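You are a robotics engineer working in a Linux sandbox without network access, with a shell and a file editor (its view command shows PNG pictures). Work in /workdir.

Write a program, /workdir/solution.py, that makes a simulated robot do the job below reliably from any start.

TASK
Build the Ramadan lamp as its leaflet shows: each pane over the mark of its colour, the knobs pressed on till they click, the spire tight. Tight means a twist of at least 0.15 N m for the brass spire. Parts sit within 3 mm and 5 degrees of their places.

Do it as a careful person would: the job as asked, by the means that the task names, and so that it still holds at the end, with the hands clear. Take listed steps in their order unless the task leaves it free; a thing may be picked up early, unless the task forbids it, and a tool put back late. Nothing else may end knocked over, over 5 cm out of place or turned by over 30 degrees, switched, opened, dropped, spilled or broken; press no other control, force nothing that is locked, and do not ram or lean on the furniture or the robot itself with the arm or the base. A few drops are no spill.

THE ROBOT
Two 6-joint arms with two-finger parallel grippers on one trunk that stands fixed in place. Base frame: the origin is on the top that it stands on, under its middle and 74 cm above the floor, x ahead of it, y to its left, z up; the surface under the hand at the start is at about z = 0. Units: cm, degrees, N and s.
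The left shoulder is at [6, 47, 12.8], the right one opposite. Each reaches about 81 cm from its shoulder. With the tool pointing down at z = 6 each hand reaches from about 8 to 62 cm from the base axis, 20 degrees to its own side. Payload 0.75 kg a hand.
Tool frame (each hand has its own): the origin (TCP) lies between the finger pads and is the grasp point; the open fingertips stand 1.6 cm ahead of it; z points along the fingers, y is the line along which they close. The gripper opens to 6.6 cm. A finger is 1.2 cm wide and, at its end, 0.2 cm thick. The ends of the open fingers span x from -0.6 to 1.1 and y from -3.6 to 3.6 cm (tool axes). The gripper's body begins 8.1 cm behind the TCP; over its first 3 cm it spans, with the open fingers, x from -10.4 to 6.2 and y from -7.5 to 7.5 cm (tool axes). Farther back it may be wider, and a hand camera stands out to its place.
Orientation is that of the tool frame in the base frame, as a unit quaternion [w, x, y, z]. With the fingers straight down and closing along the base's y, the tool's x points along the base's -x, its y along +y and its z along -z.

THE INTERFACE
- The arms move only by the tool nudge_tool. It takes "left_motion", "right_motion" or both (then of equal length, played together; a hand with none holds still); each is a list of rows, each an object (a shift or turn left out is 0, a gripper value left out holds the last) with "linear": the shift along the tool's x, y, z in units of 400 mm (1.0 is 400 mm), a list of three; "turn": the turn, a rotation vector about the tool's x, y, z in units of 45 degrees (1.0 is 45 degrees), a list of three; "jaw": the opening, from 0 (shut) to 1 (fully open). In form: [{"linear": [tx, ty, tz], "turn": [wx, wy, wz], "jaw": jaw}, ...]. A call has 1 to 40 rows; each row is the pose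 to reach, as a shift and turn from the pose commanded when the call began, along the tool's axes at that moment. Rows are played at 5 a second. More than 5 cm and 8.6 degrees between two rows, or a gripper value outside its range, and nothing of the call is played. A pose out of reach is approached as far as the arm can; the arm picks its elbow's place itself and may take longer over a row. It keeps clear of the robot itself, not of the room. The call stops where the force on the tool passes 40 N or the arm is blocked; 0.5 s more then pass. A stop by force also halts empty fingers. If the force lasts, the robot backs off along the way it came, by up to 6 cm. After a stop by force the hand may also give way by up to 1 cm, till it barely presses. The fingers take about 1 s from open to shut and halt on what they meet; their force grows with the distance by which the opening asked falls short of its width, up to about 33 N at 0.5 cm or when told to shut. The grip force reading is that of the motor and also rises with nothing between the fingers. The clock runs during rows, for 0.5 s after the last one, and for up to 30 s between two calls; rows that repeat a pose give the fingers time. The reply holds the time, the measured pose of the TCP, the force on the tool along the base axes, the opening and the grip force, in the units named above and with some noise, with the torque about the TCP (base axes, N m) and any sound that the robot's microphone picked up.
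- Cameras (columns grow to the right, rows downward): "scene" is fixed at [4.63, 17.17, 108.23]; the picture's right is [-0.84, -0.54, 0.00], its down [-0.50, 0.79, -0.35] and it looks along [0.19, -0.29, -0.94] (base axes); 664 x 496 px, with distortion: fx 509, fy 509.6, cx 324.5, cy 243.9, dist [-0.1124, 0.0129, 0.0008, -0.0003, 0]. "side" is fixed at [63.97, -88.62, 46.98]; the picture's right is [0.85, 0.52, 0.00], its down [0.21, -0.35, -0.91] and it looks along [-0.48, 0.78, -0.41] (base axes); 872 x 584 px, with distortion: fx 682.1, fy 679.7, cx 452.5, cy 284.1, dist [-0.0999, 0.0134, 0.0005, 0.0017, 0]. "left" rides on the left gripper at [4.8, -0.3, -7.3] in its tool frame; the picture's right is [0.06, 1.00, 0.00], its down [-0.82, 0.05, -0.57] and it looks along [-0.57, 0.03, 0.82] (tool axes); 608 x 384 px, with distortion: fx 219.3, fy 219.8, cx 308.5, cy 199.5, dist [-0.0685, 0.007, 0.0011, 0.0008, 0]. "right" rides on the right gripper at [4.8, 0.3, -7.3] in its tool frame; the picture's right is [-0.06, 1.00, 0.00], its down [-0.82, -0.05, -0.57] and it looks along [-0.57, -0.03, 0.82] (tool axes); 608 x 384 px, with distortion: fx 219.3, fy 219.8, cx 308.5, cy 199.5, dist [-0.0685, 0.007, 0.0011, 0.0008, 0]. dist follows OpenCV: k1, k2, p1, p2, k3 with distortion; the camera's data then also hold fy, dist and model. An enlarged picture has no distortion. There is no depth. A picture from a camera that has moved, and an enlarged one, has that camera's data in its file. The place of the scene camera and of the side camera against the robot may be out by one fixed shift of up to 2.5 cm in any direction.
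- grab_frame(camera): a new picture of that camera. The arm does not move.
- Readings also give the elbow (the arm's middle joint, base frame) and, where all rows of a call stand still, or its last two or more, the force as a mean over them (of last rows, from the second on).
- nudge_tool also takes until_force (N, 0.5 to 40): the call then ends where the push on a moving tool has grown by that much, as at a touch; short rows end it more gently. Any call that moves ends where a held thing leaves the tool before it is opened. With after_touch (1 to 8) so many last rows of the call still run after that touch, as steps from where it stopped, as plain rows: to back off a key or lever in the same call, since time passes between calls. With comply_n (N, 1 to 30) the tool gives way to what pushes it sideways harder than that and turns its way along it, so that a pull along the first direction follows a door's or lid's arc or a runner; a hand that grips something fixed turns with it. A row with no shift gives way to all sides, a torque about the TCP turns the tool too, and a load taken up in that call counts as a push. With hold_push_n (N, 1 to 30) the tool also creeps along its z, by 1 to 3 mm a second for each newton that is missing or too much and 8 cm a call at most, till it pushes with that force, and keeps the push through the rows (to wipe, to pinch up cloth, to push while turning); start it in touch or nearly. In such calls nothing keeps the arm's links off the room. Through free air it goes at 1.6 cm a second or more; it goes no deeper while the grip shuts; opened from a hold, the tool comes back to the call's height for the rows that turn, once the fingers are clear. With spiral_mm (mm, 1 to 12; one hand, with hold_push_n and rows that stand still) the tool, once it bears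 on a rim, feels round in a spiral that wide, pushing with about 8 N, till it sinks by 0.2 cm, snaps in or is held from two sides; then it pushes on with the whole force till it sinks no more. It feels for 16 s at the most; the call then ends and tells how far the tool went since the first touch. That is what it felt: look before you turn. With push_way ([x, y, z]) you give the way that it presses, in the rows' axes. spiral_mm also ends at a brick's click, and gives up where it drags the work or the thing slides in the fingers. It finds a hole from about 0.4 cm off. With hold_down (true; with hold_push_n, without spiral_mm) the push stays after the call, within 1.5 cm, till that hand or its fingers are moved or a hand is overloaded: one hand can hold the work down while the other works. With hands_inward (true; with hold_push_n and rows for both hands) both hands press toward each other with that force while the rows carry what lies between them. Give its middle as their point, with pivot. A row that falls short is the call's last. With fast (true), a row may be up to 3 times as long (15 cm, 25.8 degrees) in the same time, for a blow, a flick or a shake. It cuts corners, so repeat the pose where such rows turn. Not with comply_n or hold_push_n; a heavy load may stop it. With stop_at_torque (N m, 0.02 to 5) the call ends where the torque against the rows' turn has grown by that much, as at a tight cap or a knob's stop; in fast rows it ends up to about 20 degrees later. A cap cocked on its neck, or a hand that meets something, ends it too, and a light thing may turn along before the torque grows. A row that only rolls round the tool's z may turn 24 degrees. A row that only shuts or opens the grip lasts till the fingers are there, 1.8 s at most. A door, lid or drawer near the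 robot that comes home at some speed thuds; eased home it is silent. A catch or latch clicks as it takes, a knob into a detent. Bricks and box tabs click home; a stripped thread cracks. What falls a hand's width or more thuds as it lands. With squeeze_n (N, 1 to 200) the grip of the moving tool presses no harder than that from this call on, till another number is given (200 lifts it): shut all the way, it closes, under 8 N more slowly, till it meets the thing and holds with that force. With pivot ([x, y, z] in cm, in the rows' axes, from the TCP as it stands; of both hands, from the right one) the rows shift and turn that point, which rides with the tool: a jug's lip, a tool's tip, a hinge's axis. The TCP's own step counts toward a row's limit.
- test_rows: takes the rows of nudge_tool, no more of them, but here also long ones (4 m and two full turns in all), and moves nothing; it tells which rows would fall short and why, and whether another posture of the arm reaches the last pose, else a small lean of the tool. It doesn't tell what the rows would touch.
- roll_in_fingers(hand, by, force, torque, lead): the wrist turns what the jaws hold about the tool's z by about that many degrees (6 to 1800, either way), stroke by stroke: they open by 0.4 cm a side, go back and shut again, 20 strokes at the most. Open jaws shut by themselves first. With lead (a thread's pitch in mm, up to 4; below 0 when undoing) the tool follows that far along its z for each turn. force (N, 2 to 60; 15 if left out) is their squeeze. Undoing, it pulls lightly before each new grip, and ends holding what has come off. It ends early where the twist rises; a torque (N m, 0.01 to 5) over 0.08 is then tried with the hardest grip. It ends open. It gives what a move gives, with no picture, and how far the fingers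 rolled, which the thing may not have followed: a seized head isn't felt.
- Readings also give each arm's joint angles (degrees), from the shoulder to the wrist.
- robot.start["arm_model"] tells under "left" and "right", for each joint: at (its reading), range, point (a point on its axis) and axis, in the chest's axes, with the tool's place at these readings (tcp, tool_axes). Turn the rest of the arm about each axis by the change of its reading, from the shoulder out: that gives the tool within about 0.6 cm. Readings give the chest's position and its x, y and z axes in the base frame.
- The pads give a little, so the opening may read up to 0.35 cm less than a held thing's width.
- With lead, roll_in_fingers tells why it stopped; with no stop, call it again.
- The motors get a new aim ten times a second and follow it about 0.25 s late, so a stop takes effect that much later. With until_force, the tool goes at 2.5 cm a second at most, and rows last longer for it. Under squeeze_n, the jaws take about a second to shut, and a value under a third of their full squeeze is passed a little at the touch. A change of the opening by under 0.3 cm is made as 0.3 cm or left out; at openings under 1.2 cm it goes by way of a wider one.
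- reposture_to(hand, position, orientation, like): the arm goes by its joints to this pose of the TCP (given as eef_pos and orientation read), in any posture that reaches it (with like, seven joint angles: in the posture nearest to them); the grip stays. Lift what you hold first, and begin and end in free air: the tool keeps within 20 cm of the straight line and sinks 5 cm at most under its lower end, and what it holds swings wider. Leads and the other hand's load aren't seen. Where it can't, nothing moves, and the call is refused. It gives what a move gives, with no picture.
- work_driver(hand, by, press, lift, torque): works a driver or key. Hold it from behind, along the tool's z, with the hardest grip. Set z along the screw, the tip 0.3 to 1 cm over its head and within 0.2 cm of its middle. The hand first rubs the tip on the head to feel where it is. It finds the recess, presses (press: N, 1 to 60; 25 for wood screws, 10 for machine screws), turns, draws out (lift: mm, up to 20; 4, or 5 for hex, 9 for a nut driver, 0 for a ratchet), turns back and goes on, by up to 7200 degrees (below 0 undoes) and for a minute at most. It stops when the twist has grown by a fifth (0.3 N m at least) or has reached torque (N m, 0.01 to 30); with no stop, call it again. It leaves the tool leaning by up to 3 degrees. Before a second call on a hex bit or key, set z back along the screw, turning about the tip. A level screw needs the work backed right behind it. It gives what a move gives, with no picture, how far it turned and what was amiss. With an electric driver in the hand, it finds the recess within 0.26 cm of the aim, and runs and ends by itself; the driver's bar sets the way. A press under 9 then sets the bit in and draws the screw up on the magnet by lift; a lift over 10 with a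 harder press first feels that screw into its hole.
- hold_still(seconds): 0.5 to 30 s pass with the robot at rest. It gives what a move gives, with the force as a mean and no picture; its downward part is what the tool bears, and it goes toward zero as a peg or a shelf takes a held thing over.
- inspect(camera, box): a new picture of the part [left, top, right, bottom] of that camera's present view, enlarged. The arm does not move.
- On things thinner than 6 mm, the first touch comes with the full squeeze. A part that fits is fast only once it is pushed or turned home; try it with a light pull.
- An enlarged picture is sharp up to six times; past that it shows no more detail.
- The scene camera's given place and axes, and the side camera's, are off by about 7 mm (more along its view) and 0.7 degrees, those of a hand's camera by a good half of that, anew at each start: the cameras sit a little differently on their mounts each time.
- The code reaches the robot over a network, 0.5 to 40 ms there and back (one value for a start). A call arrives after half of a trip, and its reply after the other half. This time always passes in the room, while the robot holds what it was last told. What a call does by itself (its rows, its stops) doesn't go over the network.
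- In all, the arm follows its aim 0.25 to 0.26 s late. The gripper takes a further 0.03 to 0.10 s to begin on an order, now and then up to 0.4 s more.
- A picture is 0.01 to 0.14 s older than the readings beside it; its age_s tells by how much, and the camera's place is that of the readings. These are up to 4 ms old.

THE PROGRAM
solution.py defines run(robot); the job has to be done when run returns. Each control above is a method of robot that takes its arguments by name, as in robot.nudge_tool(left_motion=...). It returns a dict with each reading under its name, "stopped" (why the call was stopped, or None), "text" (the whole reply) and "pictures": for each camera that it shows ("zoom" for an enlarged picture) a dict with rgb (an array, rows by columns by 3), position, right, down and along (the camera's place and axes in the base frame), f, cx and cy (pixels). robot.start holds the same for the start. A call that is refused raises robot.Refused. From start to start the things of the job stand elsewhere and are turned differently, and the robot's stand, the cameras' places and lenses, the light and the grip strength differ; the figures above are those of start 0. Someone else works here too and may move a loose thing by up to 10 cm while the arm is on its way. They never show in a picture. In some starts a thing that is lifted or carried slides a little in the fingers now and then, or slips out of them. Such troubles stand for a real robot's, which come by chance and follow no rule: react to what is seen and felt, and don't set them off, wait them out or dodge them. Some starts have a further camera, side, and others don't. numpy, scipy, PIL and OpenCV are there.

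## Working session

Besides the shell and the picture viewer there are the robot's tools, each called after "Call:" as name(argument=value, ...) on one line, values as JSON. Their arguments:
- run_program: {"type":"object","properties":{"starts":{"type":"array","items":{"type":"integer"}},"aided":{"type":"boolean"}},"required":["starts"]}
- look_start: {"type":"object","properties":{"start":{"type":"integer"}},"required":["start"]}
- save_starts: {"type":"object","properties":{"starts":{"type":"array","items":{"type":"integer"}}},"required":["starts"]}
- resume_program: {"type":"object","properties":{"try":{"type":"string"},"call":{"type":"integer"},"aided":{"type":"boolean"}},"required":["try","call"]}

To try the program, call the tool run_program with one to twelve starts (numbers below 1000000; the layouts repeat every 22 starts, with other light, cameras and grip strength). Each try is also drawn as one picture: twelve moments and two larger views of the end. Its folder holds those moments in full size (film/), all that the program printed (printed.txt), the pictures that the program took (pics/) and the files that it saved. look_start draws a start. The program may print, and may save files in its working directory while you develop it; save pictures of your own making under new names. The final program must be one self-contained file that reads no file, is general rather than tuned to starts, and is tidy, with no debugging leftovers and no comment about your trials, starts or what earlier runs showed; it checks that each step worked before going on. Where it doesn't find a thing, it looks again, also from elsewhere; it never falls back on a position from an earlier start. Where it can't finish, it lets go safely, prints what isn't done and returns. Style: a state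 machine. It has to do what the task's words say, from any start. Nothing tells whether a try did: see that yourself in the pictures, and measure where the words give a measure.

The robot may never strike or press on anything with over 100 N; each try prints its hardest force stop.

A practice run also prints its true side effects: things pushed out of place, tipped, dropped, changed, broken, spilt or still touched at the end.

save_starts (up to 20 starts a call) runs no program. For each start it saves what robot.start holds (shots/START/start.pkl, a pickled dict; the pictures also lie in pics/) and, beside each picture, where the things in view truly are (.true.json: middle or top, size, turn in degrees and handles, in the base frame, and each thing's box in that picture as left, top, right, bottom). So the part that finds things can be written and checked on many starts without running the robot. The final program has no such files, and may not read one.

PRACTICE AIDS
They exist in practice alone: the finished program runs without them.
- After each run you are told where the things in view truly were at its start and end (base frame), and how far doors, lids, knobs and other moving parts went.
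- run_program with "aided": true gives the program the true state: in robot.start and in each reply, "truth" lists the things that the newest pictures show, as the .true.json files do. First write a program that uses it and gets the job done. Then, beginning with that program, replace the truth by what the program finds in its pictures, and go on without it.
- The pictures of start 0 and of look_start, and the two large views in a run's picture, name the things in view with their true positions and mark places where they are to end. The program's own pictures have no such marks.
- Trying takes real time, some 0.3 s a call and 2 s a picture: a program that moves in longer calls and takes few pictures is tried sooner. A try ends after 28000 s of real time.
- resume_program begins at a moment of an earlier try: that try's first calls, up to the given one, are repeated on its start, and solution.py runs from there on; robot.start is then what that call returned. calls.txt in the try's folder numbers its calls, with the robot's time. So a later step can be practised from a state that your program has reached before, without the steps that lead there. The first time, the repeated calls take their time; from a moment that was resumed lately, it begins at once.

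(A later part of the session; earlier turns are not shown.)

```bash
cd /workdir; cat src/h_plan.py
```

```text
from g_survey import *

# -------------------------------------------------------------------------------- choosing grips

LOOK = 4.5  # how far from a grip the hand stops for a last look
HOP = 5.0  # the cost of putting a part down and gripping it anew


def away(tool):
    """The direction from which the open hand comes to a grip."""
    return unit(UP - tool[..., :3, 2])


def lift_needed(kind, pose, obstacles):
    """How far a part has to be lifted from a pose to have room to travel."""
    lifts = np.arange(1, 22, 0.5)
    points = carry(shift(z=lifts) @ pose, kind.shape.skin(1.0))
    return lifts[np.argmax((obstacles.gap(points) >= ROOM) & (points[..., 2].min(-1) >= 3))] + 0.3


def soreness(arm, q):
    """A cost for postures that are like those in which steps have failed."""
    return 3 * np.sum(abs(q[:, None] - np.reshape(arm.sore, (-1, 6))).max(-1) < 20, 1)


def grip_costs(arm, kind, poses, lifts, obstacles, final=False):
    """The cost of each grip on a part at each of these poses, in each of the part's twin turns."""
    tools = poses[:, None, None] @ kind.twins @ np.array([grip.pose for grip in kind.grips])[:, None]
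    costs = np.full(tools.shape[:3], np.inf)
    sound = (abs(tools[..., 2, 1]) < 0.12) & (tools[..., 2, 2] < 0.05) & (carry(tools, PAD)[..., 2] > 0)
    for number, grip in enumerate(kind.grips):
        which, twin = np.nonzero(sound[:, number] & (grip.final or not final))
        tool = tools[which, number, twin]
        stations = [tool, shift(*away(tool).T * LOOK) @ tool, shift(z=np.asarray(lifts)[which]) @ tool]
        q = arm.solve(np.array(stations))
        keep = np.flatnonzero(allowed(q).all(0) & np.all(np.ptp(q, axis=0) < 60, -1))
        tips, body = gaps(arm, q[0, keep], obstacles, grip.opening)
        tips, body, keep = (values[(tips >= 0.05) & (body >= 0.8)] for values in (tips, body, keep))
        raised = arm.solve(shift(z=1.5) @ tool[keep])
        spare = np.min([off_body(arm, at, grip.opening) for at in (*q[:2, keep], raised)], 0)
        free = (np.minimum(*gaps(arm, q[1, keep], obstacles, grip.opening)) >= 0.5) & (spare > 0.1)
        margin = np.minimum(q[:, keep] - LOWEST, HIGHEST - q[:, keep]).min((0, 2), initial=99)
        cost = (grip.cost + ((180 - lean(tool[keep])) / 50) ** 2 + 3 * np.maximum(0.3 - tips, 0) + 0.7 * (MARGINS[-1] - body)
                + np.maximum(1 - margin / 15, 0) ** 2 + abs(q[0, keep, 5]) / 500
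                + 1.5 * np.maximum(1 - spare, 0) + soreness(arm, q[0, keep]))
        costs[which[keep[free]], number, twin[keep[free]]] = cost[free]
    return costs


def grip_trouble(bench, kind, poses, obstacles):
    """The cost of the best grip that either hand has on a part at each of these poses."""
    lifts = [lift_needed(kind, pose, obstacles) for pose in poses]
    return np.min([grip_costs(arm, kind, poses, lifts, obstacles).min((1, 2)) for arm in bench.arms], 0)


def free_spots(bench, thing, avoid):
    """Places on the table with the most room, at which a thing may be put down."""
    room, points = bench.room(thing, avoid=avoid), map_points()
    reach = np.min([norm(points - arm.shoulder[:2, 3]) for arm in bench.arms], 0)
    merit = np.where((room > thing.kind.shape.radius + 1.2) & (reach < 52) & (points[..., 0] > 4), np.minimum(room, 10), -99)
    merit -= 0.12 * norm(points - (24, 0))
    spots = []
    while merit.max() > -50 and len(spots) < 14:
        spots.append(points[np.unravel_index(merit.argmax(), CELLS)])
        merit[norm(points - spots[-1]) < 9] = -99
    return spots


@dataclass
class Move:
    """One grip on a thing: it is taken at one of its twin poses and let go at another pose."""
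    arm: Arm
    thing: Thing
    grip: Grip
    twin: np.ndarray
    goal: np.ndarray  # in the axes of the seat, if there is one
    seat: Seat
    place: np.ndarray = None  # the seat's pose as this arm's camera saw it last


class HemmedIn(Setback):
    """There is no room for the fingers round a part."""


def plan(bench, thing, seats=(), avoid=False, begun=None):
    """The first move on the cheapest way to one of the seats or, with none given, to a spot off the mask avoid.

    A move that is begun goes on in the grip that the fingers have now.
    """
    kind, obstacles = thing.kind, bench.obstacles(thing)
    if begun:
        kind = replace(kind, grips=[replace(begun.grip, pose=inv(begun.arm.grip)), *kind.grips])

    def costs_at(poses, final=False):
        lifts = [lift_needed(kind, pose, obstacles) for pose in poses]
        return np.array([grip_costs(arm, kind, np.array(poses), lifts, obstacles, final) for arm in bench.arms]).swapaxes(0, 1)

    def links(here, there):
        return (here.min(-1)[:, None] + there.min(-1)).min((2, 3))

    goals, start = [bench.pose_of(seat) for seat in seats], costs_at([thing.pose])
    start += bench.whims(start.shape[:3] + (1,))
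    if begun:
        start[:] = np.inf
        start[0, bench.arms.index(begun.arm), 0, 0] = 0
    if not np.isfinite(start).any():
        raise HemmedIn(f"there is no room to grip the {kind.name}")
    ends = costs_at(goals, True) if seats else start[:0]
    onward = np.zeros(len(seats))
    if links(start, ends).min(initial=np.inf) > HOP + 4:
        rests = [rest for rest in kind.rests if rest is kind.rests[0] or lean(rest.pose) < 1]
        stops = [shift(*spot) @ turn(Z, yaw) @ rest.pose for spot in free_spots(bench, thing, avoid)
                 for rest in rests for yaw in rest.few_yaws if kind.shape is not PANE]
        stops += [thing.rest] if begun and thing.rest is not None else []
        if stops:
            costs = costs_at(stops)
            further = HOP + norm(np.array(stops)[:, :2, 3] - (24, 0)) / 25 + (links(costs, ends).min(1) if seats else 0)
            further = np.minimum(further, HOP + (links(costs, costs) + further).min(1))
            goals, ends, onward = goals + stops, np.concatenate([ends, costs]), np.concatenate([onward, further])
    ends += bench.whims(ends.shape)
    totals = start.min(-1) + ends.min(-1) + onward[:, None, None]
    if not np.isfinite(totals).any():
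        raise Setback(f"there is no way to bring the {kind.name} to its place")
    goal, arm, grip = np.unravel_index(totals.argmin(), totals.shape)
    plan.cost = totals.min()
    first, last = kind.twins[start[0, arm, grip].argmin()], kind.twins[ends[goal, arm, grip].argmin()]
    goal, seat = (last, seats[goal]) if goal < len(seats) else (goals[goal] @ last, None)
    return Move(bench.arms[arm], thing, kind.grips[grip], first, goal, seat)


def plan_on_seat(bench, seat, choice):
    """The best of a choice of grips on a part that is on its seat."""
    thing, obstacles = seat.thing, bench.obstacles(seat.thing)
    costs = np.array([grip_costs(arm, replace(thing.kind, grips=choice), thing.pose[None], [seat.hover + 1.3], obstacles, True)[0]
                      for arm in bench.arms])
    if not np.isfinite(costs).any():
        raise Setback(f"there is no room to get at the {thing.kind.name}")
    arm, grip, twin = np.unravel_index(np.argmin(costs + bench.whims(costs.shape)), costs.shape)
    twin = thing.kind.twins[twin]
    return Move(bench.arms[arm], thing, choice[grip], twin, twin, seat)


def strokes(arm, tools, costs, way, lengths, obstacles):
    """For each length that the shut fingers can go along a way, the cost and the best of these poses to begin from.
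    The first of the two obstacle maps holds for the way down, the second for the stroke."""
    for ahead, above in [(0, 0), (0, 3)] + [(length, 0) for length in lengths]:
        q = arm.solve(shift(*ahead * way + above * UP) @ tools)
        good = allowed(q)
        good[good] = off_body(arm, q[good], 0) > 0.3
        tips, body = gaps(arm, q[good], obstacles[int(ahead > 0)], 0)
        costs = costs[good] + (np.maximum(0.4 - tips, 0) + 0.05 * (MARGINS[-1] - body) + soreness(arm, q[good]) / 3) / (1 + ahead)
        tools, costs = (values[(tips >= 0.05) & (body >= 0.8)] for values in (tools[good], costs))
        if ahead and len(tools):
            yield costs.min(), tools[costs.argmin()]


def plan_push(bench, thing):
    """How to push a part that is hemmed in toward where it can be gripped: (arm, the tool's first pose, its stroke)."""
    kind, room, lengths = thing.kind, bench.room(thing), np.arange(0, 17, 1.5)
    obstacles = bench.obstacles(), bench.obstacles(thing)
    aside, height, yaw, slant, roll = grid(np.linspace(-0.6, 0.6, 5), [0.6, 0.85], fan(90, 30), [0, 12, 24, 40], np.arange(0, 360, 30))
    postures = shift(0, aside, height) @ turn(Z, yaw) @ turn(Y, 180 - slant) @ turn(Z, roll - yaw) @ shift(*-PAD)
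    merits = (slant / 50) ** 2 + 4 * aside ** 2 + 2 * height
    postures, merits = (values[(slant > 0) | (yaw == 0)] for values in (postures, merits))
    corners, options = carry(thing.pose, kind.shape.corners), []
    footing = corners[corners[:, 2] < thing.support + 0.05].mean(0)
    swerved = shift(*footing) @ turn(Z, [-20, 20]) @ shift(*-footing) @ thing.pose
    for bearing in np.add.outer([0, 90, 180, 270], [-30, -15, -7, 0, 7, 15, 30, 45]).ravel():
        strays = (lean(thing.pose) > 45) * min(abs(wrap(bearing, 90)) / 7, 4)  # what lies goes along or across its axis
        course = turn(Z, heading(thing.pose[:3, 2]) + bearing + 2 * np.diff(bench.whims(2))[0])
        way = course[:3, 0]
        spare = room[cells(thing.middle + np.outer(lengths, way))]
        free = lengths[np.logical_and.accumulate(spare > min(spare[0], kind.shape.radius) - 0.4)]
        tools = shift(*footing[:2], thing.support) @ course @ shift(((corners - footing) @ way).min() - 1.0) @ postures
        pushes = [(arm, k, *best) for arm in bench.arms
                  for k, best in enumerate(strokes(arm, tools, merits, way, free + 1.5, obstacles)) if k]
        if pushes:
            ends = (shift(*np.outer(way, free))[:, None] @ swerved).reshape(-1, 4, 4)
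            trouble = np.minimum(grip_trouble(bench, kind, ends, obstacles[1]), 12).reshape(-1, 2).mean(1)
            for arm, k, cost, tool in pushes:
                onward = min(trouble[k], 4 + np.min(trouble[k:] + 0.3 * (free[k:] - free[k])))
                options.append((cost + onward + strays + free[k] / 5 + bench.whims(()), arm, tool, (free[k] + 1.5) * way))
    if not options:
        raise Setback(f"there is no way to get at the {kind.name}")
    return min(options, key=lambda option: option[0])[1:]


# -------------------------------------------------------------------------- a site for the frame

TRAIL = 8.5  # how far behind a pulled post the frame pivots
POST_GRIPS = [shift(6.32, 0, 11.2) @ turn(Z, side) @ turn(Y, 180) @ shift(-PAD[0]) for side in (90, -90)]


def trail(pose, bearing, length):
    """The poses of the frame as the post on its x axis is pulled along a straight line, for each cm."""
    steps = np.arange(length + 1)
    lag = 2 * np.degrees(np.arctan(np.tan(np.radians(bearing) / 2) * np.exp(-steps / TRAIL)))
    return pose @ shift(PIN_CIRCLE) @ turn(Z, bearing) @ shift(steps) @ turn(Z, -lag) @ shift(-PIN_CIRCLE)


def by_panes(bench):
    """The two arms, first the one that fetches the panes."""
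    panes = np.mean([thing.middle for thing in bench.loose if thing.kind.shape in (PANE, RACK)] or [UP], 0)
    return sorted(bench.arms, key=lambda arm: norm(arm.shoulder[:3, 3] - panes))


def site_faults(bench, poses):
    """By how many cm the frame is too far from the two arms at these poses, or too near to the mast."""
    places = poses[..., :2, 3]
    near, far = (norm(places - arm.shoulder[:2, 3]) for arm in by_panes(bench))
    return (np.maximum(near - 44, 0) + 0.4 * np.maximum(far - 56, 0)
            + np.maximum(17.5 - norm(places), 0) + np.maximum(14 - places[..., 0], 0))


def pane_trouble(bench, pose):
    """The cost of the grip at the most awkward seat for a pane, with the frame at a pose."""
    places, obstacles = pose @ SIXFOLD @ shift(0, PANE_PLANE, DECK), Obstacles(bench.ground, [(FRAME, pose)])
    lifts = [lift_needed(red_pane, place, obstacles) for place in places]
    return min(grip_costs(by_panes(bench)[0], red_pane, places, lifts, obstacles, True).min((1, 2)).max(), 5)


def plan_pull(bench):
    """How best to draw the frame within reach: (arm, grip, its poses, the loose things in the way), or None."""
    lamp = bench.the(frame)
    faults = site_faults(bench, lamp.pose) + pane_trouble(bench, lamp.pose)
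    if faults < 2:
        return None
    loose = [thing for thing in bench.loose if thing.kind in (candle, knob, spire, blue_bead, white_bead)]
    room = bench.room(*bench.lamp, *loose)
    rim = hexagon([(7.4, 0)])[0]
    rim = np.linspace(rim, np.roll(rim, 1, 0), 12, endpoint=False).reshape(-1, 3)
    obstacles, options = bench.obstacles(*bench.lamp), []
    for corner, bearing in itertools.product(SIXFOLD, fan(60, 10)):
        poses = trail(lamp.pose @ corner, bearing, 30)
        spare = room[cells(carry(poses, rim))]
        spare = spare.min(1) - 0.3 * np.sum(spare == 0, 1)
        local = np.array([carry(inv(poses), thing.middle)[:, :2] for thing in loose]).reshape(-1, len(poses), 2)
        distance = (local @ SIXFOLD[:, :2, 1].T).max(-1) - 7.4 - np.reshape([min(t.kind.shape.radius, 2) for t in loose], (-1, 1))
        hit = np.logical_or.accumulate(distance < np.minimum(0.8, distance[:, :1] - 0.1), 1)
        cost = (site_faults(bench, poses) + 1.2 * hit.sum(0) + 0.4 * np.sum((distance < 3) & ~hit, 0)
                + 0.04 * np.arange(len(poses)) + (bearing / 45) ** 2 + 0.3 * np.maximum(2.5 - spare, 0))
        cost[np.logical_or.accumulate(spare < min(1.0, spare[0] - 0.2))] = np.inf
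        for arm, grip in itertools.product(bench.arms, POST_GRIPS):
            q = arm.solve(np.array([poses @ grip, shift(z=7) @ poses @ grip]))
            good = allowed(q).all(0) & (abs(np.diff(q[0, :, 5], prepend=q[0, 0, 5])) < 40) & np.isfinite(cost)
            good[good] = np.minimum(*gaps(arm, q[0, good], obstacles, 3)) > 0.7
            last = np.where(np.logical_and.accumulate(good), cost, np.inf).argmin()
            if last > 1:
                options.append((cost[last], arm, grip, poses[:last + 1], [t for t, h in zip(loose, hit[:, last]) if h]))
    if not options:
        return None
    options = sorted(options, key=lambda option: option[0])[:16]
    _, arm, grip, poses, in_the_way = min(options, key=lambda option: option[0] + pane_trouble(bench, option[3][-1]))
    if site_faults(bench, poses[-1]) + pane_trouble(bench, poses[-1]) > faults - 0.7:
        return None
    for thing in loose:
        if thing not in in_the_way and norm((thing.middle - poses[-1, :3, 3])[:2]) < 18:
            afterward = Obstacles(bench.ground, bench.bodies(*bench.lamp, thing) + [(LAMP_BODY, poses[-1])])
            if grip_trouble(bench, thing.kind, thing.pose[None], afterward)[0] > 4.5:
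                in_the_way.append(thing)
    return arm, grip, poses, in_the_way
```

```bash
cd /workdir; cat dev/wrapper.py dev/drive.py; cat tmp/ks.py | head -60; cat src/e2_things.py; df -h . | tail -1; free -g | head -2; nproc
```

```text
import sys; sys.path.insert(0,'/workdir/dev')
from drive import *
def run(robot):
    go(robot,pics=1)
"""dev runner: logs, checkpoints (cN.pkl = (machine, state name)), resume"""
from harness import *
import harness,a_geometry,j_machine
from j_machine import *
def go(robot,resume=None,stop=None,prepare=None,pics=True):
    byref(); robot=Proxy(robot); show=noter(robot,pics)
    def listen(*a,machine=None,**k):
        show(*a,**k)
        if machine is not None:
            if a[1] in('choose','deliver','fasten','recover','search','find_lamp'):
                t=machine.trouble; machine.trouble=None; dump('c%d'%robot.n,(machine,a[1],type(t).__name__,str(t),getattr(t,'thing',None))); machine.trouble=t
            if stop and stop(machine,a[1]): raise StopIteration
    a_geometry.LISTENERS.append(listen)
    if resume:
        robot.n=int(re.search(r'c(\d+)\.pkl',resume).group(1)); C=load('/workdir/runs/'+resume)
        if prepare: m,state=prepare(C)
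        else:
            m,state=C[:2]
            m.trouble=Lost(C[4]) if C[2]=='Lost' else Dropped(C[3]) if C[2]=='Dropped' else Setback(C[3])
        revive(m.bench,robot)
    else: m,state=Builder(robot),'take_bearings'
    known=[]; slid={}
    def on_truth(truth,quiet=False):
        for t in truth:
            c=np.array(t['centre']); name=t['name'].split()[-1]; word=' '.join(t['name'].split()[-2:])
            held=[a for a in m.bench.arms if a.held and name in a.held.kind.name and norm(carry(a.tool@a.grip,a.held.kind.shape.middle)-c)<2.0]
            if held:
                a=held[0]; e=carry(inv(a.tool),c)
                if id(a.held) not in slid or norm(e-slid[id(a.held)])>.17: log('   [%d] T held'%robot.n,word,'off',e-carry(a.grip,a.held.kind.shape.middle),'tilt',t.get('tilt')); slid[id(a.held)]=e
            elif not any(n==t['name'] and norm(c-p)<.25 for n,p in known):
                known.append((t['name'],c))
                if not quiet: log('   [%d] T'%robot.n,word,c,t.get('yaw'),t.get('tilt'))
    robot.on_truth=on_truth; on_truth(robot.start.get('truth',[]),True)
    try: m.run(getattr(m,state),robot.Refused)
    except StopIteration: pass
    log('END cpu %.0f'%time.process_time(),'MB',__import__('resource').getrusage(0).ru_maxrss//1024)
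from lv import *
def sweep_views(run):
    d='/workdir/runs/'+run
    n=int(re.search(r'(\d+) \d+s stock',open(d+'/log.txt').read()).group(1)); m=machine(run,n); b=m.bench
    files=sorted(glob.glob(d+'/pics/*_zoom.json'),key=lambda f:int(os.path.basename(f).split('_')[0]))[:22]
    V=[]
    for k,f in enumerate(files):
        p=json.load(open(f)); p['rgb']=cv2.imread(f[:-4]+'png')[...,::-1].copy()
        a=b.left if k<11 else b.right; w=a.width; a.width=6.6; V.append(View(a,p)); a.width=w
    return m,V
if __name__=='__main__':
  for run in sys.argv[1:]:
    m,V=sweep_views(run); b=m.bench; S=Survey(V); small=[t for t in b.things if t.kind in (knob,spire)]
    S.cover(*[t.body for t in b.things if t.kind not in (board,rack,knob,spire)]); out=[]; t0=time.time()
    for t in small:
        vs=S.nearest_views(t.middle,3); r=[]
        for kind in (knob,spire):
            d=Thing(kind,shift(*t.middle[:2],t.support)@kind.rests[0].pose)
            r.append(recognise(d,vs,b.bodies(t),0.3,True)[1])
        out.append('%s %.2f/%.2f'%(t.kind.name[0],*r))
    print(run[4:],' '.join(out),'%.0fs'%(time.time()-t0),flush=True)
from e_room import *

# ------------------------------------------------------------------------------------------ things


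class Rest:
    """One way in which a shape lies on a flat top."""

    def __init__(self, shape, level, tipped=np.eye(4), yaws=(0, 0)):
        """level is the height at which it is looked for, yaws the range of turns that look different."""
        corners = carry(tipped, shape.corners)
        self.pose = shift(*-carry(tipped, shape.middle)[:2], -corners[:, 2].min()) @ tipped
        self.shape, self.level = shape, level
        step = min(20, np.degrees(0.5 / shape.radius))
        self.yaws = np.linspace(*yaws, int(np.ptp(yaws) / step) + 1, endpoint=False)
        self.few_yaws = np.linspace(*yaws, int(np.ptp(yaws) / 61) + 1, endpoint=False)

    def stencil(self, yaw):
        """Weights for the map's cells: positive within the shape, negative round it."""
        points = carry(turn(Z, yaw) @ self.pose, self.shape.skin(0.14))
        half = int(norm(points[:, :2]).max() / CELL) + 7
        inside = np.zeros((2 * half + 1,) * 2, np.float32)
        inside[tuple(np.round(points[points[:, 2] > self.level - 0.1, :2].T / CELL).astype(int) + half)] = 1
        ring = cv2.dilate(inside, disc(1.0)) - cv2.dilate(inside, disc(0.2))
        return inside / inside.sum() - ring / ring.sum()


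@dataclass(eq=False)
class Grip:
    pose: np.ndarray  # of the tool in the part's axes
    width: float
    opening: float
    cost: float
    final: bool  # whether the part may be fitted in this grip
    deeper: float = 0.0  # how much farther the fingers go in where nothing stops them


def grips(point, depth, width, tilts, axes=(np.eye(4),), plays=(1.3, 0.6), cost=0.0, final=180, deeper=0.0):
    """Grips that close along the y of the axes and lean about it, the fingertips reaching depth past the point."""
    return [Grip(shift(*point) @ base @ turn(Y, 180 + tilt) @ shift(-PAD[0], 0, depth - PAD[2]), width, width + play,
                 cost + (play < 1), abs(tilt) <= final, deeper) for base in axes for tilt in tilts for play in plays]


def fan(widest, step):
    return np.arange(-widest, widest + 1, step)


@dataclass(eq=False)
class Kind:
    name: str
    shape: Shape
    colour: str
    rests: list
    twins: np.ndarray = None  # the turns that leave it as it was
    grips: list = None
    count: int = 1


@dataclass(eq=False)
class Thing:
    kind: Kind
    pose: np.ndarray
    setbacks: int = 0
    rest: np.ndarray = None  # its pose when it was last picked up

    @property
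    def middle(self):
        return carry(self.pose, self.kind.shape.middle)

    @property
    def support(self):
        """The height of its lowest point."""
        return carry(self.pose, self.kind.shape.corners)[:, 2].min()

    @property
    def top(self):
        return carry(self.pose, self.kind.shape.corners)[:, 2].max()

    @property
    def body(self):
        return self.kind.shape, self.pose


def kind_of(name, shape, colour, rests, *more, **options):
    return Kind(name, shape, colour, [Rest(shape, *rest) for rest in rests], *more, **options)


UPRIGHT, LYING = np.eye(4), turn(Y, 90)
ROUND, SIXFOLD, TWOFOLD = (turn(Z, np.arange(0, 360, step)) for step in (15, 60, 180))
PANE_RESTS = [(8.4, UPRIGHT, (0, 180)), (0.2, turn(X, 90), (0, 180))]
KNOB_TIP = (0, 0, 2.4)
KNOB_PRESSES = [Grip(shift(*KNOB_TIP) @ turn(Y, 180 + tilt) @ shift(-flank), 0, 0, 0, True)  # with a flank of the shut fingers
                for tilt, flank in ((63, -0.79), (-69, 1.27))]
PANE_GRIPS = grips((0, 0, 7.9), 1.0, 0.3, fan(30, 10), plays=[1.8])

leaflet = kind_of("leaflet", LEAFLET, "white", [(0, UPRIGHT, (-20, 20))])
frame = kind_of("frame", FRAME, "brass", [(2.0, UPRIGHT, (0, 60))])
rack = kind_of("rack", RACK, "wood or glass", [(1.1, UPRIGHT, (0, 180))])
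board = kind_of("board", BOARD, "wood", [(1.1, UPRIGHT, (0, 180))])
candle = kind_of("candle", CANDLE, "white", [(6.3,), (1.5, LYING, (0, 360))], ROUND,
                 grips((0, 0, 6), 0.9, 3, fan(75, 15)))
red_pane = kind_of("red pane", PANE, "red", PANE_RESTS, TWOFOLD, PANE_GRIPS, count=3)
green_pane = kind_of("green pane", PANE, "green", PANE_RESTS, TWOFOLD, PANE_GRIPS, count=3)
collar = kind_of("collar", COLLAR, "brass", [(0.5, UPRIGHT, (0, 60))], SIXFOLD,
                 grips((0, 5.65, 0.55), 0.35, 2.5, fan(20, 10), TWOFOLD, deeper=0.45))
knob = kind_of("knob", KNOB, "brass", [(0.65, LYING, (0, 360)), (1.1,)], ROUND,
               grips((0, 0, 1.0), 0.38, 1.3, fan(120, 15), final=75)
               + grips((0, 0, 1.2), 0.42, 2.4, fan(20, 20), turn(X, [90, -90]), cost=2, final=-1)
               + grips((0, 0, 0.75), 0.38, 1.55, [-110, -90, -70, 70, 90, 110], turn(X, [30, -30]), [1.3, 0.7], 3, -1), count=6)
dome = kind_of("dome", DOME, "brass", [(2.0, UPRIGHT, (0, 60)), (4.5, turn(Y, 114.6) @ turn(Z, 30), (0, 360))], SIXFOLD,
               grips((0, 0, 6.45), 0.6, 2.2, fan(70, 10), turn(Z, [0, 15, 30, 45]), plays=[1.5]))
blue_bead = kind_of("blue bead", BLUE_BEAD, "blue", [(1.1,), (1.5, LYING, (0, 360))], ROUND,
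                    grips((0, 0, 1.1), 0.55, 3, fan(90, 15)))
white_bead = kind_of("white bead", WHITE_BEAD, "white", [(0.8,), (1.1, LYING, (0, 360))], ROUND,
                     grips((0, 0, 0.8), 0.42, 2.2, fan(90, 15)))
spire = kind_of("spire", SPIRE, "brass", [(1.25, LYING, (0, 360)), (1.1, turn(Y, 112.5), (0, 360)), (1.0,)], ROUND,
                grips((0, 0, 0.76), 0.48, 2.5, np.outer([1, -1], [18, 34, 38, 52, 56, 72, 90, 112]).ravel(), final=-1)
                + grips((0, 0, 0.76), 0.35, 2.5, [0]))
FITTINGS = leaflet, board, rack
KINDS = leaflet, frame, collar, dome, board, rack, red_pane, green_pane, candle, spire, blue_bead, white_bead, knob


@dataclass(eq=False)
class Seat:
    """The place of a part on the part that guides it."""
    kind: Kind
    base: Kind
    place: np.ndarray
    entry: float  # how far above its place the part meets its guide
    clear: float = 0.0  # and how far above it things that stand beside its way
    thing: Thing = None  # the part that sits there
    fast: bool = False  # whether it has been pressed or screwed on, if it has to be
    done: bool = False

    @property
    def hover(self):
        """How far above its place the part is lined up."""
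        return max(self.entry, self.clear) + 0.7


def seats_of_lamp(pane_kinds):
    """The leaflet's steps in their order; within a step the order is free."""
    return [[Seat(candle, frame, shift(z=DECK), 1.26)],
            [Seat(kind, frame, side @ shift(0, PANE_PLANE, DECK), POST_TOP - DECK, PIN_TOP - DECK)
             for kind, side in zip(pane_kinds, SIXFOLD)],
            [Seat(collar, frame, shift(z=POST_TOP), PIN_TOP - POST_TOP)],
            [Seat(knob, frame, corner @ shift(PIN_CIRCLE, 0, POST_TOP + 1), 0.9) for corner in SIXFOLD],
            [Seat(dome, collar, shift(z=0.3), 0.7, 2.0)],
            [Seat(blue_bead, dome, shift(z=7.2), 4.5)],
            [Seat(white_bead, dome, shift(z=9.4), 2.3)],
            [Seat(spire, dome, shift(z=11), 0.7)]]
/dev/vda        252G   12G   70G  14% /
               total        used        free      shared  buff/cache   available
Mem:               3           0           3           0           0           3
2
```

```bash
cd /workdir; cat src/f_bench.py; cat src/e_room.py
```

```text
from e2_things import *

# --------------------------------------------------------------------------------------- the bench

WHOLE_TABLE = [(x, y * side) for side in (1, -1) for y, row in ((48, (54, 37, 20)), (28, (3, 20, 37, 54)), (6, (54, 37, 20, 3)))
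               for x in row]


def places_round(point, radius):
    return point[:2] + radius * np.array([(0, 0), (1, 0), (0.3, 1), (-0.8, 0.6), (-0.8, -0.6), (0.3, -1)])


def unseen_ground():
    """Heights to keep above while the table has not been looked at."""
    return np.maximum(16 + 2.2 * np.maximum(map_points()[..., 0] - 50, 0), robot_ground())


def robot_ground():
    """Heights of the camera mast, which leans back, and of the arms' feet."""
    x, y = np.moveaxis(map_points(), -1, 0)
    mast, foot = np.hypot(np.maximum(x, 0), y), np.hypot(np.maximum(x - 6, 0), abs(y) - 47)
    return np.select([mast < 2.6, mast < 3.7, mast < 4.9, (foot < 5.5) & (x > 0), foot < 6.9, foot < 10.6],
                     [np.maximum(17 - 2.9 * x, 12), 12, 7, 21, 9.5, 1.0], 0).astype(np.float32)


class Bench:
    """What is known of the table, and the arms' safe ways over it."""

    def __init__(self, robot):
        self.left, self.right = self.arms = [Arm(robot, "left"), Arm(robot, "right")]
        self.ground = unseen_ground()
        self.table = None  # a mask of its top on the map
        self.things = []
        self.steps = []  # the leaflet's steps, each a list of seats
        self.haze = np.zeros(CELLS, np.float32)  # heights that a lost thing may reach
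        self.setbacks = 0  # since the last part was fitted

    @property
    def seats(self):
        return sum(self.steps, [])

    @property
    def lamp(self):
        """The frame and all that is on it."""
        return [self.the(frame)] + [seat.thing for seat in self.seats if seat.thing]

    @property
    def loose(self):
        return [thing for thing in self.things if thing not in self.lamp]

    def move_lamp(self, pose):
        change = shift(*pose[:2, 3]) @ turn(Z, heading(pose[:3, 0])) @ inv(self.the(frame).pose)
        for thing in self.lamp:
            thing.pose = change @ thing.pose

    def whims(self, shape):
        """Random costs, so that a choice that has failed is not made again and again."""
        return np.random.default_rng().random(shape) * min(0.6 * self.setbacks, 3)

    def forget(self, thing):
        self.things.remove(thing)
        self.haze[footprint(*thing.body, 10)] = thing.kind.shape.corners[:, 2].max() + WOOD_TOP

    def lacks(self, kind):
        return kind.count - sum(thing.kind is kind for thing in self.things)

    def the(self, kind):
        return next(thing for thing in self.things if thing.kind is kind)

    def pose_of(self, seat):
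        return self.the(seat.base).pose @ seat.place

    def set_down(self, thing):
        """Gives a thing the height of the top that lies under it."""
        cell = cells(thing.middle)
        on_wood = any(footprint(*other.body, 0)[cell] for other in self.things if other.kind in (board, rack))
        top = WOOD_TOP if on_wood else min(self.ground[cell], WOOD_TOP) if thing.kind is collar else robot_ground()[cell]
        thing.pose = shift(z=top - thing.support) @ thing.pose

    def other(self, arm):
        return self.right if arm is self.left else self.left

    def bodies(self, *without):
        return [thing.body for thing in self.things if thing not in without]

    def obstacles(self, *without):
        return Obstacles(np.maximum(self.ground, self.haze), self.bodies(*without, self.left.held, self.right.held))

    def room(self, *without, avoid=False):
        """For each cell of the map, how far the bare table reaches round it."""
        taken = np.any([footprint(*body, 0) for body in self.bodies(*without)], 0) | avoid
        return cv2.distanceTransform((self.table & (self.ground == 0) & ~taken).astype(np.uint8), cv2.DIST_L2, 5) * CELL

    def roomy(self, arm, alone=False):
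        """A test for joint readings at which the arm and its load may travel."""
        obstacles, other = self.obstacles(), self.other(arm)
        load = carry(arm.grip, arm.held.kind.shape.skin(1.0)) if arm.held else None
        points = coarse_points(other, other.q)
        least = 0 if alone else min(ARMS_APART, apart(arm, arm.q, points) - 0.4)
        return lambda q: is_clear(arm, q, obstacles, load) & (apart(arm, q, points) > least)

    def back_out(self, arm):
        """Raises the hand, straight up if it can, till it has room to travel."""
        roomy, tool = self.roomy(arm, alone=True), arm.tool
        if roomy(arm.q).all():
            return
        homeward = unit((arm.shoulder - tool)[:3, 3] * (1, 1, 0))
        routes = [arm.solve(shift(*np.outer(unit(way), np.arange(0, 24, 0.7))) @ tool)
                  for way in (UP, UP - tool[:3, 2], UP + homeward, UP - homeward, UP + unit(tool[:3, 3] * (1, 1, 0)), homeward)]
        routes.append(np.clip(arm.q - np.outer(np.arange(35), np.eye(6)[1]), LOWEST + 1, HIGHEST - 1))  # by the shoulder alone
        choices = []
        for route in routes:
            route = route[passable(arm.q, route)]
            good = roomy(route)
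            if good.any():
                spare = off_body(arm, route[:good.argmax() + 1], arm.width)
                choices.append((np.any(spare < np.minimum(spare[0] + 0.1 * np.arange(len(spare)), 0.4)), route[:len(spare)]))
        if choices:
            arm.follow(sorted(choices, key=lambda choice: choice[0])[max(arm.balks - 1, 0) % len(choices)][1], 2.0)

    def go(self, arm, q):
        self.back_out(arm)
        arm.realign()
        ends = [[end, *arm.solve(shift(z=[4, 9, 15]) @ arm.links(end)[2])] for end in (arm.q, q)]
        arm.follow(find_route(*ends, self.roomy(arm)))

    def come_to(self, arm, tool, way, distance):
        """Brings the hand to a distance from a pose, travelling the last of it along the way toward that pose."""
        for rise in (way, UP):
            poses = shift(*np.outer(rise, np.arange(0, 22, 0.5))) @ shift(*way * distance) @ tool
            q = arm.solve(poses)
            q = q[np.logical_and.accumulate(allowed(q))]
            good = self.roomy(arm)(q) & np.logical_and.accumulate(off_body(arm, q, arm.width) > -0.2)
            if good.any():
                break
        else:
            arm.sore.append(arm.solve(tool))
            raise Setback("no room for the hand to come in")
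        first = good.argmax()
        first += first > 0 and good[first + 1:first + 2].any()
        self.go(arm, q[first])
        arm.settle(poses[first], 0.25, tries=2)
        if first:
            arm.step_to(poses[0], 1.0)

    def park(self, arm):
        side = np.sign(arm.shoulder[1, 3])
        q = arm.solve(shift(26, 42 * side, 29) @ turn(Y, 180))
        if abs(q - arm.q).max() > 5:
            self.go(arm, q)

    def viewpoints(self, arm, point, distances, slants, pitch=24):
        """Joint readings and camera poses that show a point in the part of the picture above the fingers."""
        distance, slant, azimuth, roll = grid(distances, slants, np.arange(0, 360, 30), np.arange(0, 360, 30))
        cameras = (shift(*point) @ turn(Z, azimuth) @ turn(Y, slant) @ shift(z=distance) @ turn(X, 180)
                   @ turn(Z, roll) @ turn(X, -pitch))[(slant > 0) | (azimuth == 0)]
        q = arm.solve(cameras @ inv(arm.eye))
        return q[allowed(q)], cameras[allowed(q)]

    def face(self, arm, thing, distances, slants, liking=lambda ways: 0, strokes=(0,)):
        """Moves a camera to where it sees most of a thing; liking rates the directions from the thing to it.
        It leaves room for the other hand to rise and sink by the strokes."""
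        q, cameras = self.viewpoints(arm, thing.middle, distances, slants)
        other = self.other(arm)
        swept = carry(shift(z=strokes), coarse_points(other, other.q))
        places, place = np.unique(cameras[:, :3, 3].round(2), axis=0, return_inverse=True)
        points = carry(thing.pose, thing.kind.shape.skin(thing.kind.shape.radius / 2))
        blockers = self.bodies(thing) + other.bodies
        hidden = np.array([np.any([shape.hides(shift(*-eye) @ pose, points - eye) for shape, pose in blockers], 0).mean()
                           for eye in places])
        rays = cameras[:, :3, 3] - thing.middle
        cost = (4 * hidden + self.whims(len(places)) / 3)[place.ravel()] + norm(rays) / 15 - liking(unit(rays))
        cost += norm(q - arm.q) / 500 + balanced(q)
        roomy = self.roomy(arm)
        for batch in np.array_split(q[np.argsort(cost)], len(q) // 60 + 1):
            for choice in batch[roomy(batch) & (apart(arm, batch, swept) > ARMS_APART + 0.5)][:1]:
                return self.go(arm, choice)
        raise Setback(f"the {arm.side} camera cannot face the {thing.kind.name}")

    def take_over(self, arm, opening=JAW):
        """Makes an empty hand ready for work, with the other one out of its way."""
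        self.back_out(arm)
        self.park(self.other(arm))
        arm.set_jaw(opening)

    def sweep(self, places=WHOLE_TABLE):
        """Wide pictures of these places on the table."""
        views = []
        for place in places:
            arm = self.left if place[1] > 0 else self.right
            arm = self.other(arm) if arm.held else arm
            self.take_over(arm)
            q, cameras = self.viewpoints(arm, (*place, 0), [34, 38], [0, 10, 20, 30], 28)
            cost = norm(cameras[:, :2, 3] - place) + 15 * abs(cameras[:, 0, 0]) + 0.03 * norm(q - arm.q)
            q = q[np.argsort(cost + 4 * self.whims(len(q)))[:150]]
            for choice in q[self.roomy(arm)(q)][:1]:
                self.go(arm, choice)
                views.append(photograph(arm))
        return views


def seen_from_above(view, image, height):
    """A picture of a view laid onto the map at a height."""
    lens = np.array([[view.focal, 0, view.centre[0]], [0, view.focal, view.centre[1]], [0, 0, 1]])
    plane = np.array([[0, CELL, CORNER[0]], [CELL, 0, CORNER[1]], [0, 0, height], [0, 0, 1]])
    return cv2.warpPerspective(image, lens @ inv(view.pose)[:3] @ plane, CELLS[::-1], flags=cv2.INTER_LINEAR | cv2.WARP_INVERSE_MAP)


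def spot_frame(views):
    """The frame is the only brass thing that fills a disc as wide as its deck."""
    guesses = []
    for view in views:
        brass = seen_from_above(view, view.tint("brass"), DECK - 1)
        filled = cv2.filter2D(brass, -1, disc(6.6) / disc(6.6).sum())
        cell = np.unravel_index(filled.argmax(), CELLS)
        guesses.append((filled[cell], CORNER + CELL * np.array(cell), view))
    found = []
    for _, place, view in sorted(guesses, key=lambda guess: -guess[0])[:4]:
        for yaw in (0, 20, 40):
            found.append(measure_frame(view, shift(*place) @ turn(Z, yaw), 1.0, 8))
    pose, share = max(found, key=lambda result: result[1])
    if share < 0.4:
        raise Setback("the frame is not to be seen")
    return shift(*pose[:2, 3]) @ turn(Z, heading(pose[:3, 0]))


def measure_frame(view, pose, doubt, yaw_doubt):
    spread = np.array([doubt, doubt, doubt, 2 * doubt, 2 * doubt, yaw_doubt])
    pose, _ = match_outline(FRAME, "brass", pose, [view], spread, pose @ shift(z=5), blurs=(1.2, 0.6, 0.3, 0.15)[int(doubt < 1):])
    sighting = Sighting(view, FRAME, pose, [])
    search_edges([sighting], pose @ shift(z=5), spread, [0.4, 0.4, 0.4, 0, 0, 3], 2)
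    return sighting.pose, sighting.agreeing


def fit_errors(sightings, frame):
    """Sets the arms' errors so that all sightings (view, frame's pose in the camera's axes) agree.

    Gives the frame's pose and each sighting's misfit in cm.
    """
    marks = hexagon([(7, 0), (5.6, PIN_TOP)]).reshape(-1, 3)
    arms = list(dict.fromkeys(view.arm for view, _ in sightings))
    doubts = np.array([[0.6, 0.6, 0.2, 0.4, 0.4, 0.2], [2.0] * 6, [0.2] * 6, [0.4] * 3 + [0.6] * 3])
    lasting = 3 + doubts.size * len(arms)  # the further unknowns are the joints' jitter at each sighting

    def misfits(x, jitter):
        pose = frame @ motion(np.c_[x[:, :2], np.zeros((len(x), 3)), x[:, 2]])
        rows = []
        for (view, seen), stray in zip(sightings, np.split(jitter * x[:, lasting:], len(sightings), 1)):
            errors = x[:, 3:lasting].reshape(len(x), -1, 4, 6)[:, arms.index(view.arm)] * doubts
            q = displaced(view.q, motion(errors[:, 0])) + stray
            camera = view.arm.links(q, errors)[2] @ view.arm.mount @ motion(errors[:, 3])
            expected, wanted = carry(inv(camera) @ pose, marks), carry(seen, marks)
            rows.append((expected[..., :2] / expected[..., 2:] - wanted[:, :2] / wanted[:, 2:]) * wanted[:, 2:])
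        return np.stack(rows, 1).reshape(len(x), len(sightings), -1)

    x = least_squares(lambda x: np.c_[misfits(x, 0.03).reshape(len(x), -1) / 0.03, x[:, 3:]], lasting + 6 * len(sightings), 4)
    for arm, errors in zip(arms, x[3:lasting].reshape(-1, 4, 6) * doubts):
        arm.correct(errors)
    return frame @ shift(x[0], x[1]) @ turn(Z, x[2]), np.sqrt(np.mean(misfits(x[None], 0)[0] ** 2, 1))


def calibrate(bench, pose):
    """Finds each arm's errors from pictures of the frame, taken in very different postures.

    Gives the frame's pose and the views.
    """
    sightings = []
    for arm in bench.arms[::-1]:
        bench.take_over(arm)
        q, _ = bench.viewpoints(arm, carry(pose, (0, 0, 6)), [28, 35], [0, 15, 30, 45], 22)
        q = q[bench.roomy(arm)(q) & ~balanced(q)]
        chosen, seen = [q[norm(q - q.mean(0)).argmin()]], 0
        while len(chosen) < 12:
            chosen.append(q[(norm((q[:, None] - chosen) * (2, 1.5, 1.2, 1, 1, 0.4)).min(1) + 10 * bench.whims(len(q))).argmax()])
        while chosen:
            bench.go(arm, chosen.pop(norm(np.array(chosen) - arm.q).argmin()))
            view = photograph(arm, carry(pose, (0, 0, 6)), 12 if seen < 2 else 10)
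            found, share = measure_frame(view, pose, *((1.5, 4) if seen < 3 else (0.5, 1.5)))
            note("cal", arm.side, round(share, 2))
            if share > 0.65:
                sightings.append((view, inv(view.pose) @ found))
                pose, misfits = fit_errors(sightings, pose)
                seen += 1
            elif seen + len(chosen) < 8:
                break
        while seen > 8 and misfits.max() > 0.075:
            del sightings[misfits.argmax()]
            pose, misfits = fit_errors(sightings, pose)
            seen -= 1
        if seen < 8 or misfits.max() > 0.1:
            raise Setback("the pictures of the frame do not agree")
    note("calibrated", six_of(pose), misfits)
    return pose, [view for view, _ in sightings]


def read_marks(views, pose):
    """How red the mark on each side of the frame is, from -1 for green to 1."""
    redness = []
    for side in pose @ SIXFOLD:
        points, total, weight = carry(side, [(x, 6.76, 3.11) for x in np.linspace(-1.5, 1.5, 7)]), 0, 30
        for view in views:
            size = unit(view.pose[:3, 3] - points[3]) @ side[:3, 1] * view.scale(points[3])
            shown = view.inside(view.pixels(points)) & ~view.hidden(points, view.blockers)
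            if size > 3.5 and shown.any():
                total += size * sample((view.tint("red") - view.tint("green")).astype(np.float32), view.pixels(points[shown])).sum()
                weight += size * shown.sum()
        redness.append(total / weight)
    return np.array(redness)
from d_vision import *

# ------------------------------------------------------------------------------- keeping clear

CELL, CORNER, CELLS = 0.2, np.array([-16.0, -76.0]), (440, 760)  # the map's rows run along x
MARGINS = (0.0, 0.2, 0.4, 0.8, 1.4, 2.2)
ROOM = 1.3  # kept round a travelling arm
ARMS_APART = 9.0
PALM_POINTS = PALM.skin(1.8)
FOREARM_POINTS = Shape(box(-2.5, 2.5, -2.5, 2.5, 8, FOREARM + 2)).skin(4.0)


def disc(radius):
    return cv2.getStructuringElement(cv2.MORPH_ELLIPSE, (2 * round(radius / CELL) + 1,) * 2)


def cells(points):
    index = np.clip(np.round((np.nan_to_num(points[..., :2]) - CORNER) / CELL).astype(int), 0, np.subtract(CELLS, 1))
    return index[..., 0], index[..., 1]


def map_points():
    """x and y of every cell of the map."""
    return np.moveaxis(np.indices(CELLS, np.float32), 0, -1) * CELL + CORNER.astype(np.float32)


def footprint(shape, pose, margin):
    """A mask of the map's cells under a shape and within a margin of it."""
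    outline = cv2.convexHull(np.transpose(cells(carry(pose, shape.corners)))[:, ::-1].astype(np.int32))
    return cv2.dilate(cv2.fillConvexPoly(np.zeros(CELLS, np.uint8), outline, 1), disc(margin)) > 0


@lru_cache
def finger_points(width, spacing=0.6):
    return np.vstack([carry(pose, shape.skin(spacing)) for shape, pose in fingers(width)])


class Obstacles:
    """A height map of all that stands on the table."""

    def __init__(self, heights, bodies=()):
        heights = heights.copy()
        for shape, pose in bodies:
            points = carry(pose, shape.skin(0.14))
            np.maximum.at(heights, cells(points), points[:, 2].astype(np.float32))
        heights[heights <= 0] = -9
        self.layers = np.stack([cv2.dilate(heights, disc(margin)) for margin in MARGINS[1:]], -1)

    def gap(self, points):
        """The least distance from each set of points to an obstacle, up to the widest margin."""
        above = np.maximum(points[..., 2:].astype(np.float32) - self.layers[cells(points)], 0)
        return np.minimum(np.hypot(above.min(-2, initial=99), MARGINS[:-1]).min(-1), MARGINS[-1])


def coarse_points(arm, q):
    """Few points that lie within 3 cm of every part of the hand and the forearm."""
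    elbow, _, tool = arm.links(q)
    hand = [(0, 0, z) for z in range(0, -21, -4)] + [(0, y, z) for y in (-5, 5) for z in (-4, -9)] + [(-8, 0, -10), (4, 0, -9)]
    return np.concatenate([carry(tool, hand), carry(elbow, [(0, 0, z) for z in range(0, 30, 5)])], -2)


def gaps(arm, q, obstacles, width):
    """At each of these joint readings, the room round the fingers and round the rest of the arm."""
    tips, body = [np.zeros(0)], [np.zeros(0)]
    for first in range(0, len(q), 200):
        elbow, _, tool = arm.links(q[first:first + 200])
        palm = carry(inv(elbow) @ tool, PALM_POINTS)
        folded = np.any((norm(palm[..., :2]) < 4.2) & (palm[..., 2] < FOREARM - 7.5), -1)
        points = np.concatenate([carry(tool, PALM_POINTS), carry(elbow, FOREARM_POINTS)], -2)
        body.append(np.minimum(obstacles.gap(points), points[..., 2].min(-1)) * ~folded)
        tips.append(obstacles.gap(carry(tool, finger_points(round(width, 1)))))
    return np.concatenate(tips), np.concatenate(body)


def off_body(arm, q, width):
    """At each of these joint readings, how far the hand keeps from the mast and the turret, beyond what the robot insists on."""
    tool, shoulder, spare = arm.as_read(q), arm.shoulder[:3, 3], np.full(len(q), 9.0)
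    points = np.vstack([finger_points(round(width, 1), 1.8), PALM_POINTS])
    for start, axis, radius in (((-0.4, 0, 2.8), (0, 0, 0.1), 6.3), ((1.4, 0, 5), (-20, 0, 57), 2.8),
                                (shoulder - 10.5 * UP, (-8, 0, 0), 11.0), (shoulder, (0, 0, 4), 8.5)):
        near = norm(from_line(tool[:, :3, 3] - start, axis)) < radius + 24
        spare[near] = np.minimum(spare[near], norm(from_line(carry(tool[near], points) - start, axis)).min(-1) - radius)
    return spare - arm.berth


def is_clear(arm, q, obstacles, load):
    """At each of these joint readings, whether the arm and its load have room to travel over the table."""
    q = np.atleast_2d(q)
    clear = allowed(q)
    q = q[clear]
    tool = arm.links(q)[2]
    good = (np.minimum(*gaps(arm, q, obstacles, arm.width)) >= ROOM) & (carry(tool, PAD)[:, 2] >= 3.5)
    good &= off_body(arm, q, arm.width) > 0.5
    if load is not None:
        points = carry(tool, load)
        good &= (obstacles.gap(points) >= ROOM) & (points[..., 2].min(-1) >= 3)
    clear[clear] = good
    return clear


def apart(arm, q, points):
    """At each of these joint readings, how far the arm's coarse points keep from other points."""
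    return norm(coarse_points(arm, q)[..., None, :] - points.reshape(-1, 3)).min((-1, -2), initial=99)


def find_route(starts, goals, clear):
    """Corners of a way in joint space on which clear holds. starts and goals hold the two ends, each followed by
    places above it; failing a way over those, two trees grow toward each other."""
    def free(a, b):
        return clear(np.linspace(a, b, int(abs(b - a).max() / 1.5) + 3)[1:-1]).all()

    start, goal, chance = starts[0], goals[0], np.random.default_rng()
    if free(start, goal):
        return [goal]
    trees = [[[ends[0]]] + [[ends[0], q] for q in ends[1:] if clear(q)[0] and free(ends[0], q)] for ends in (starts, goals)]
    for out, home in sorted(itertools.product(*trees), key=lambda pair: sum(norm(b[-1] - b[0]) for b in pair))[1:]:
        if free(out[-1], home[-1]):
            return (out + home[::-1])[1:]
    for attempt in range(600):
        grown, waiting = trees[attempt % 2], trees[1 - attempt % 2]
        target = start + (goal - start) * chance.random() + chance.normal((0, -12, -8, 0, 0, 0), (20, 18, 18, 20, 20, 30))
        branch = min(grown, key=lambda b: norm(b[-1] - target))
        target = branch[-1] + (target - branch[-1]) * chance.choice([0.25, 1])
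        if clear(target)[0] and free(branch[-1], target):
            grown.append(branch + [target])
            partner = min(waiting, key=lambda b: norm(b[-1] - target))
            if free(target, partner[-1]):
                return (grown[-1] + partner[::-1])[::1 if attempt % 2 == 0 else -1][1:]
    raise Setback("no free way for the arm")
```

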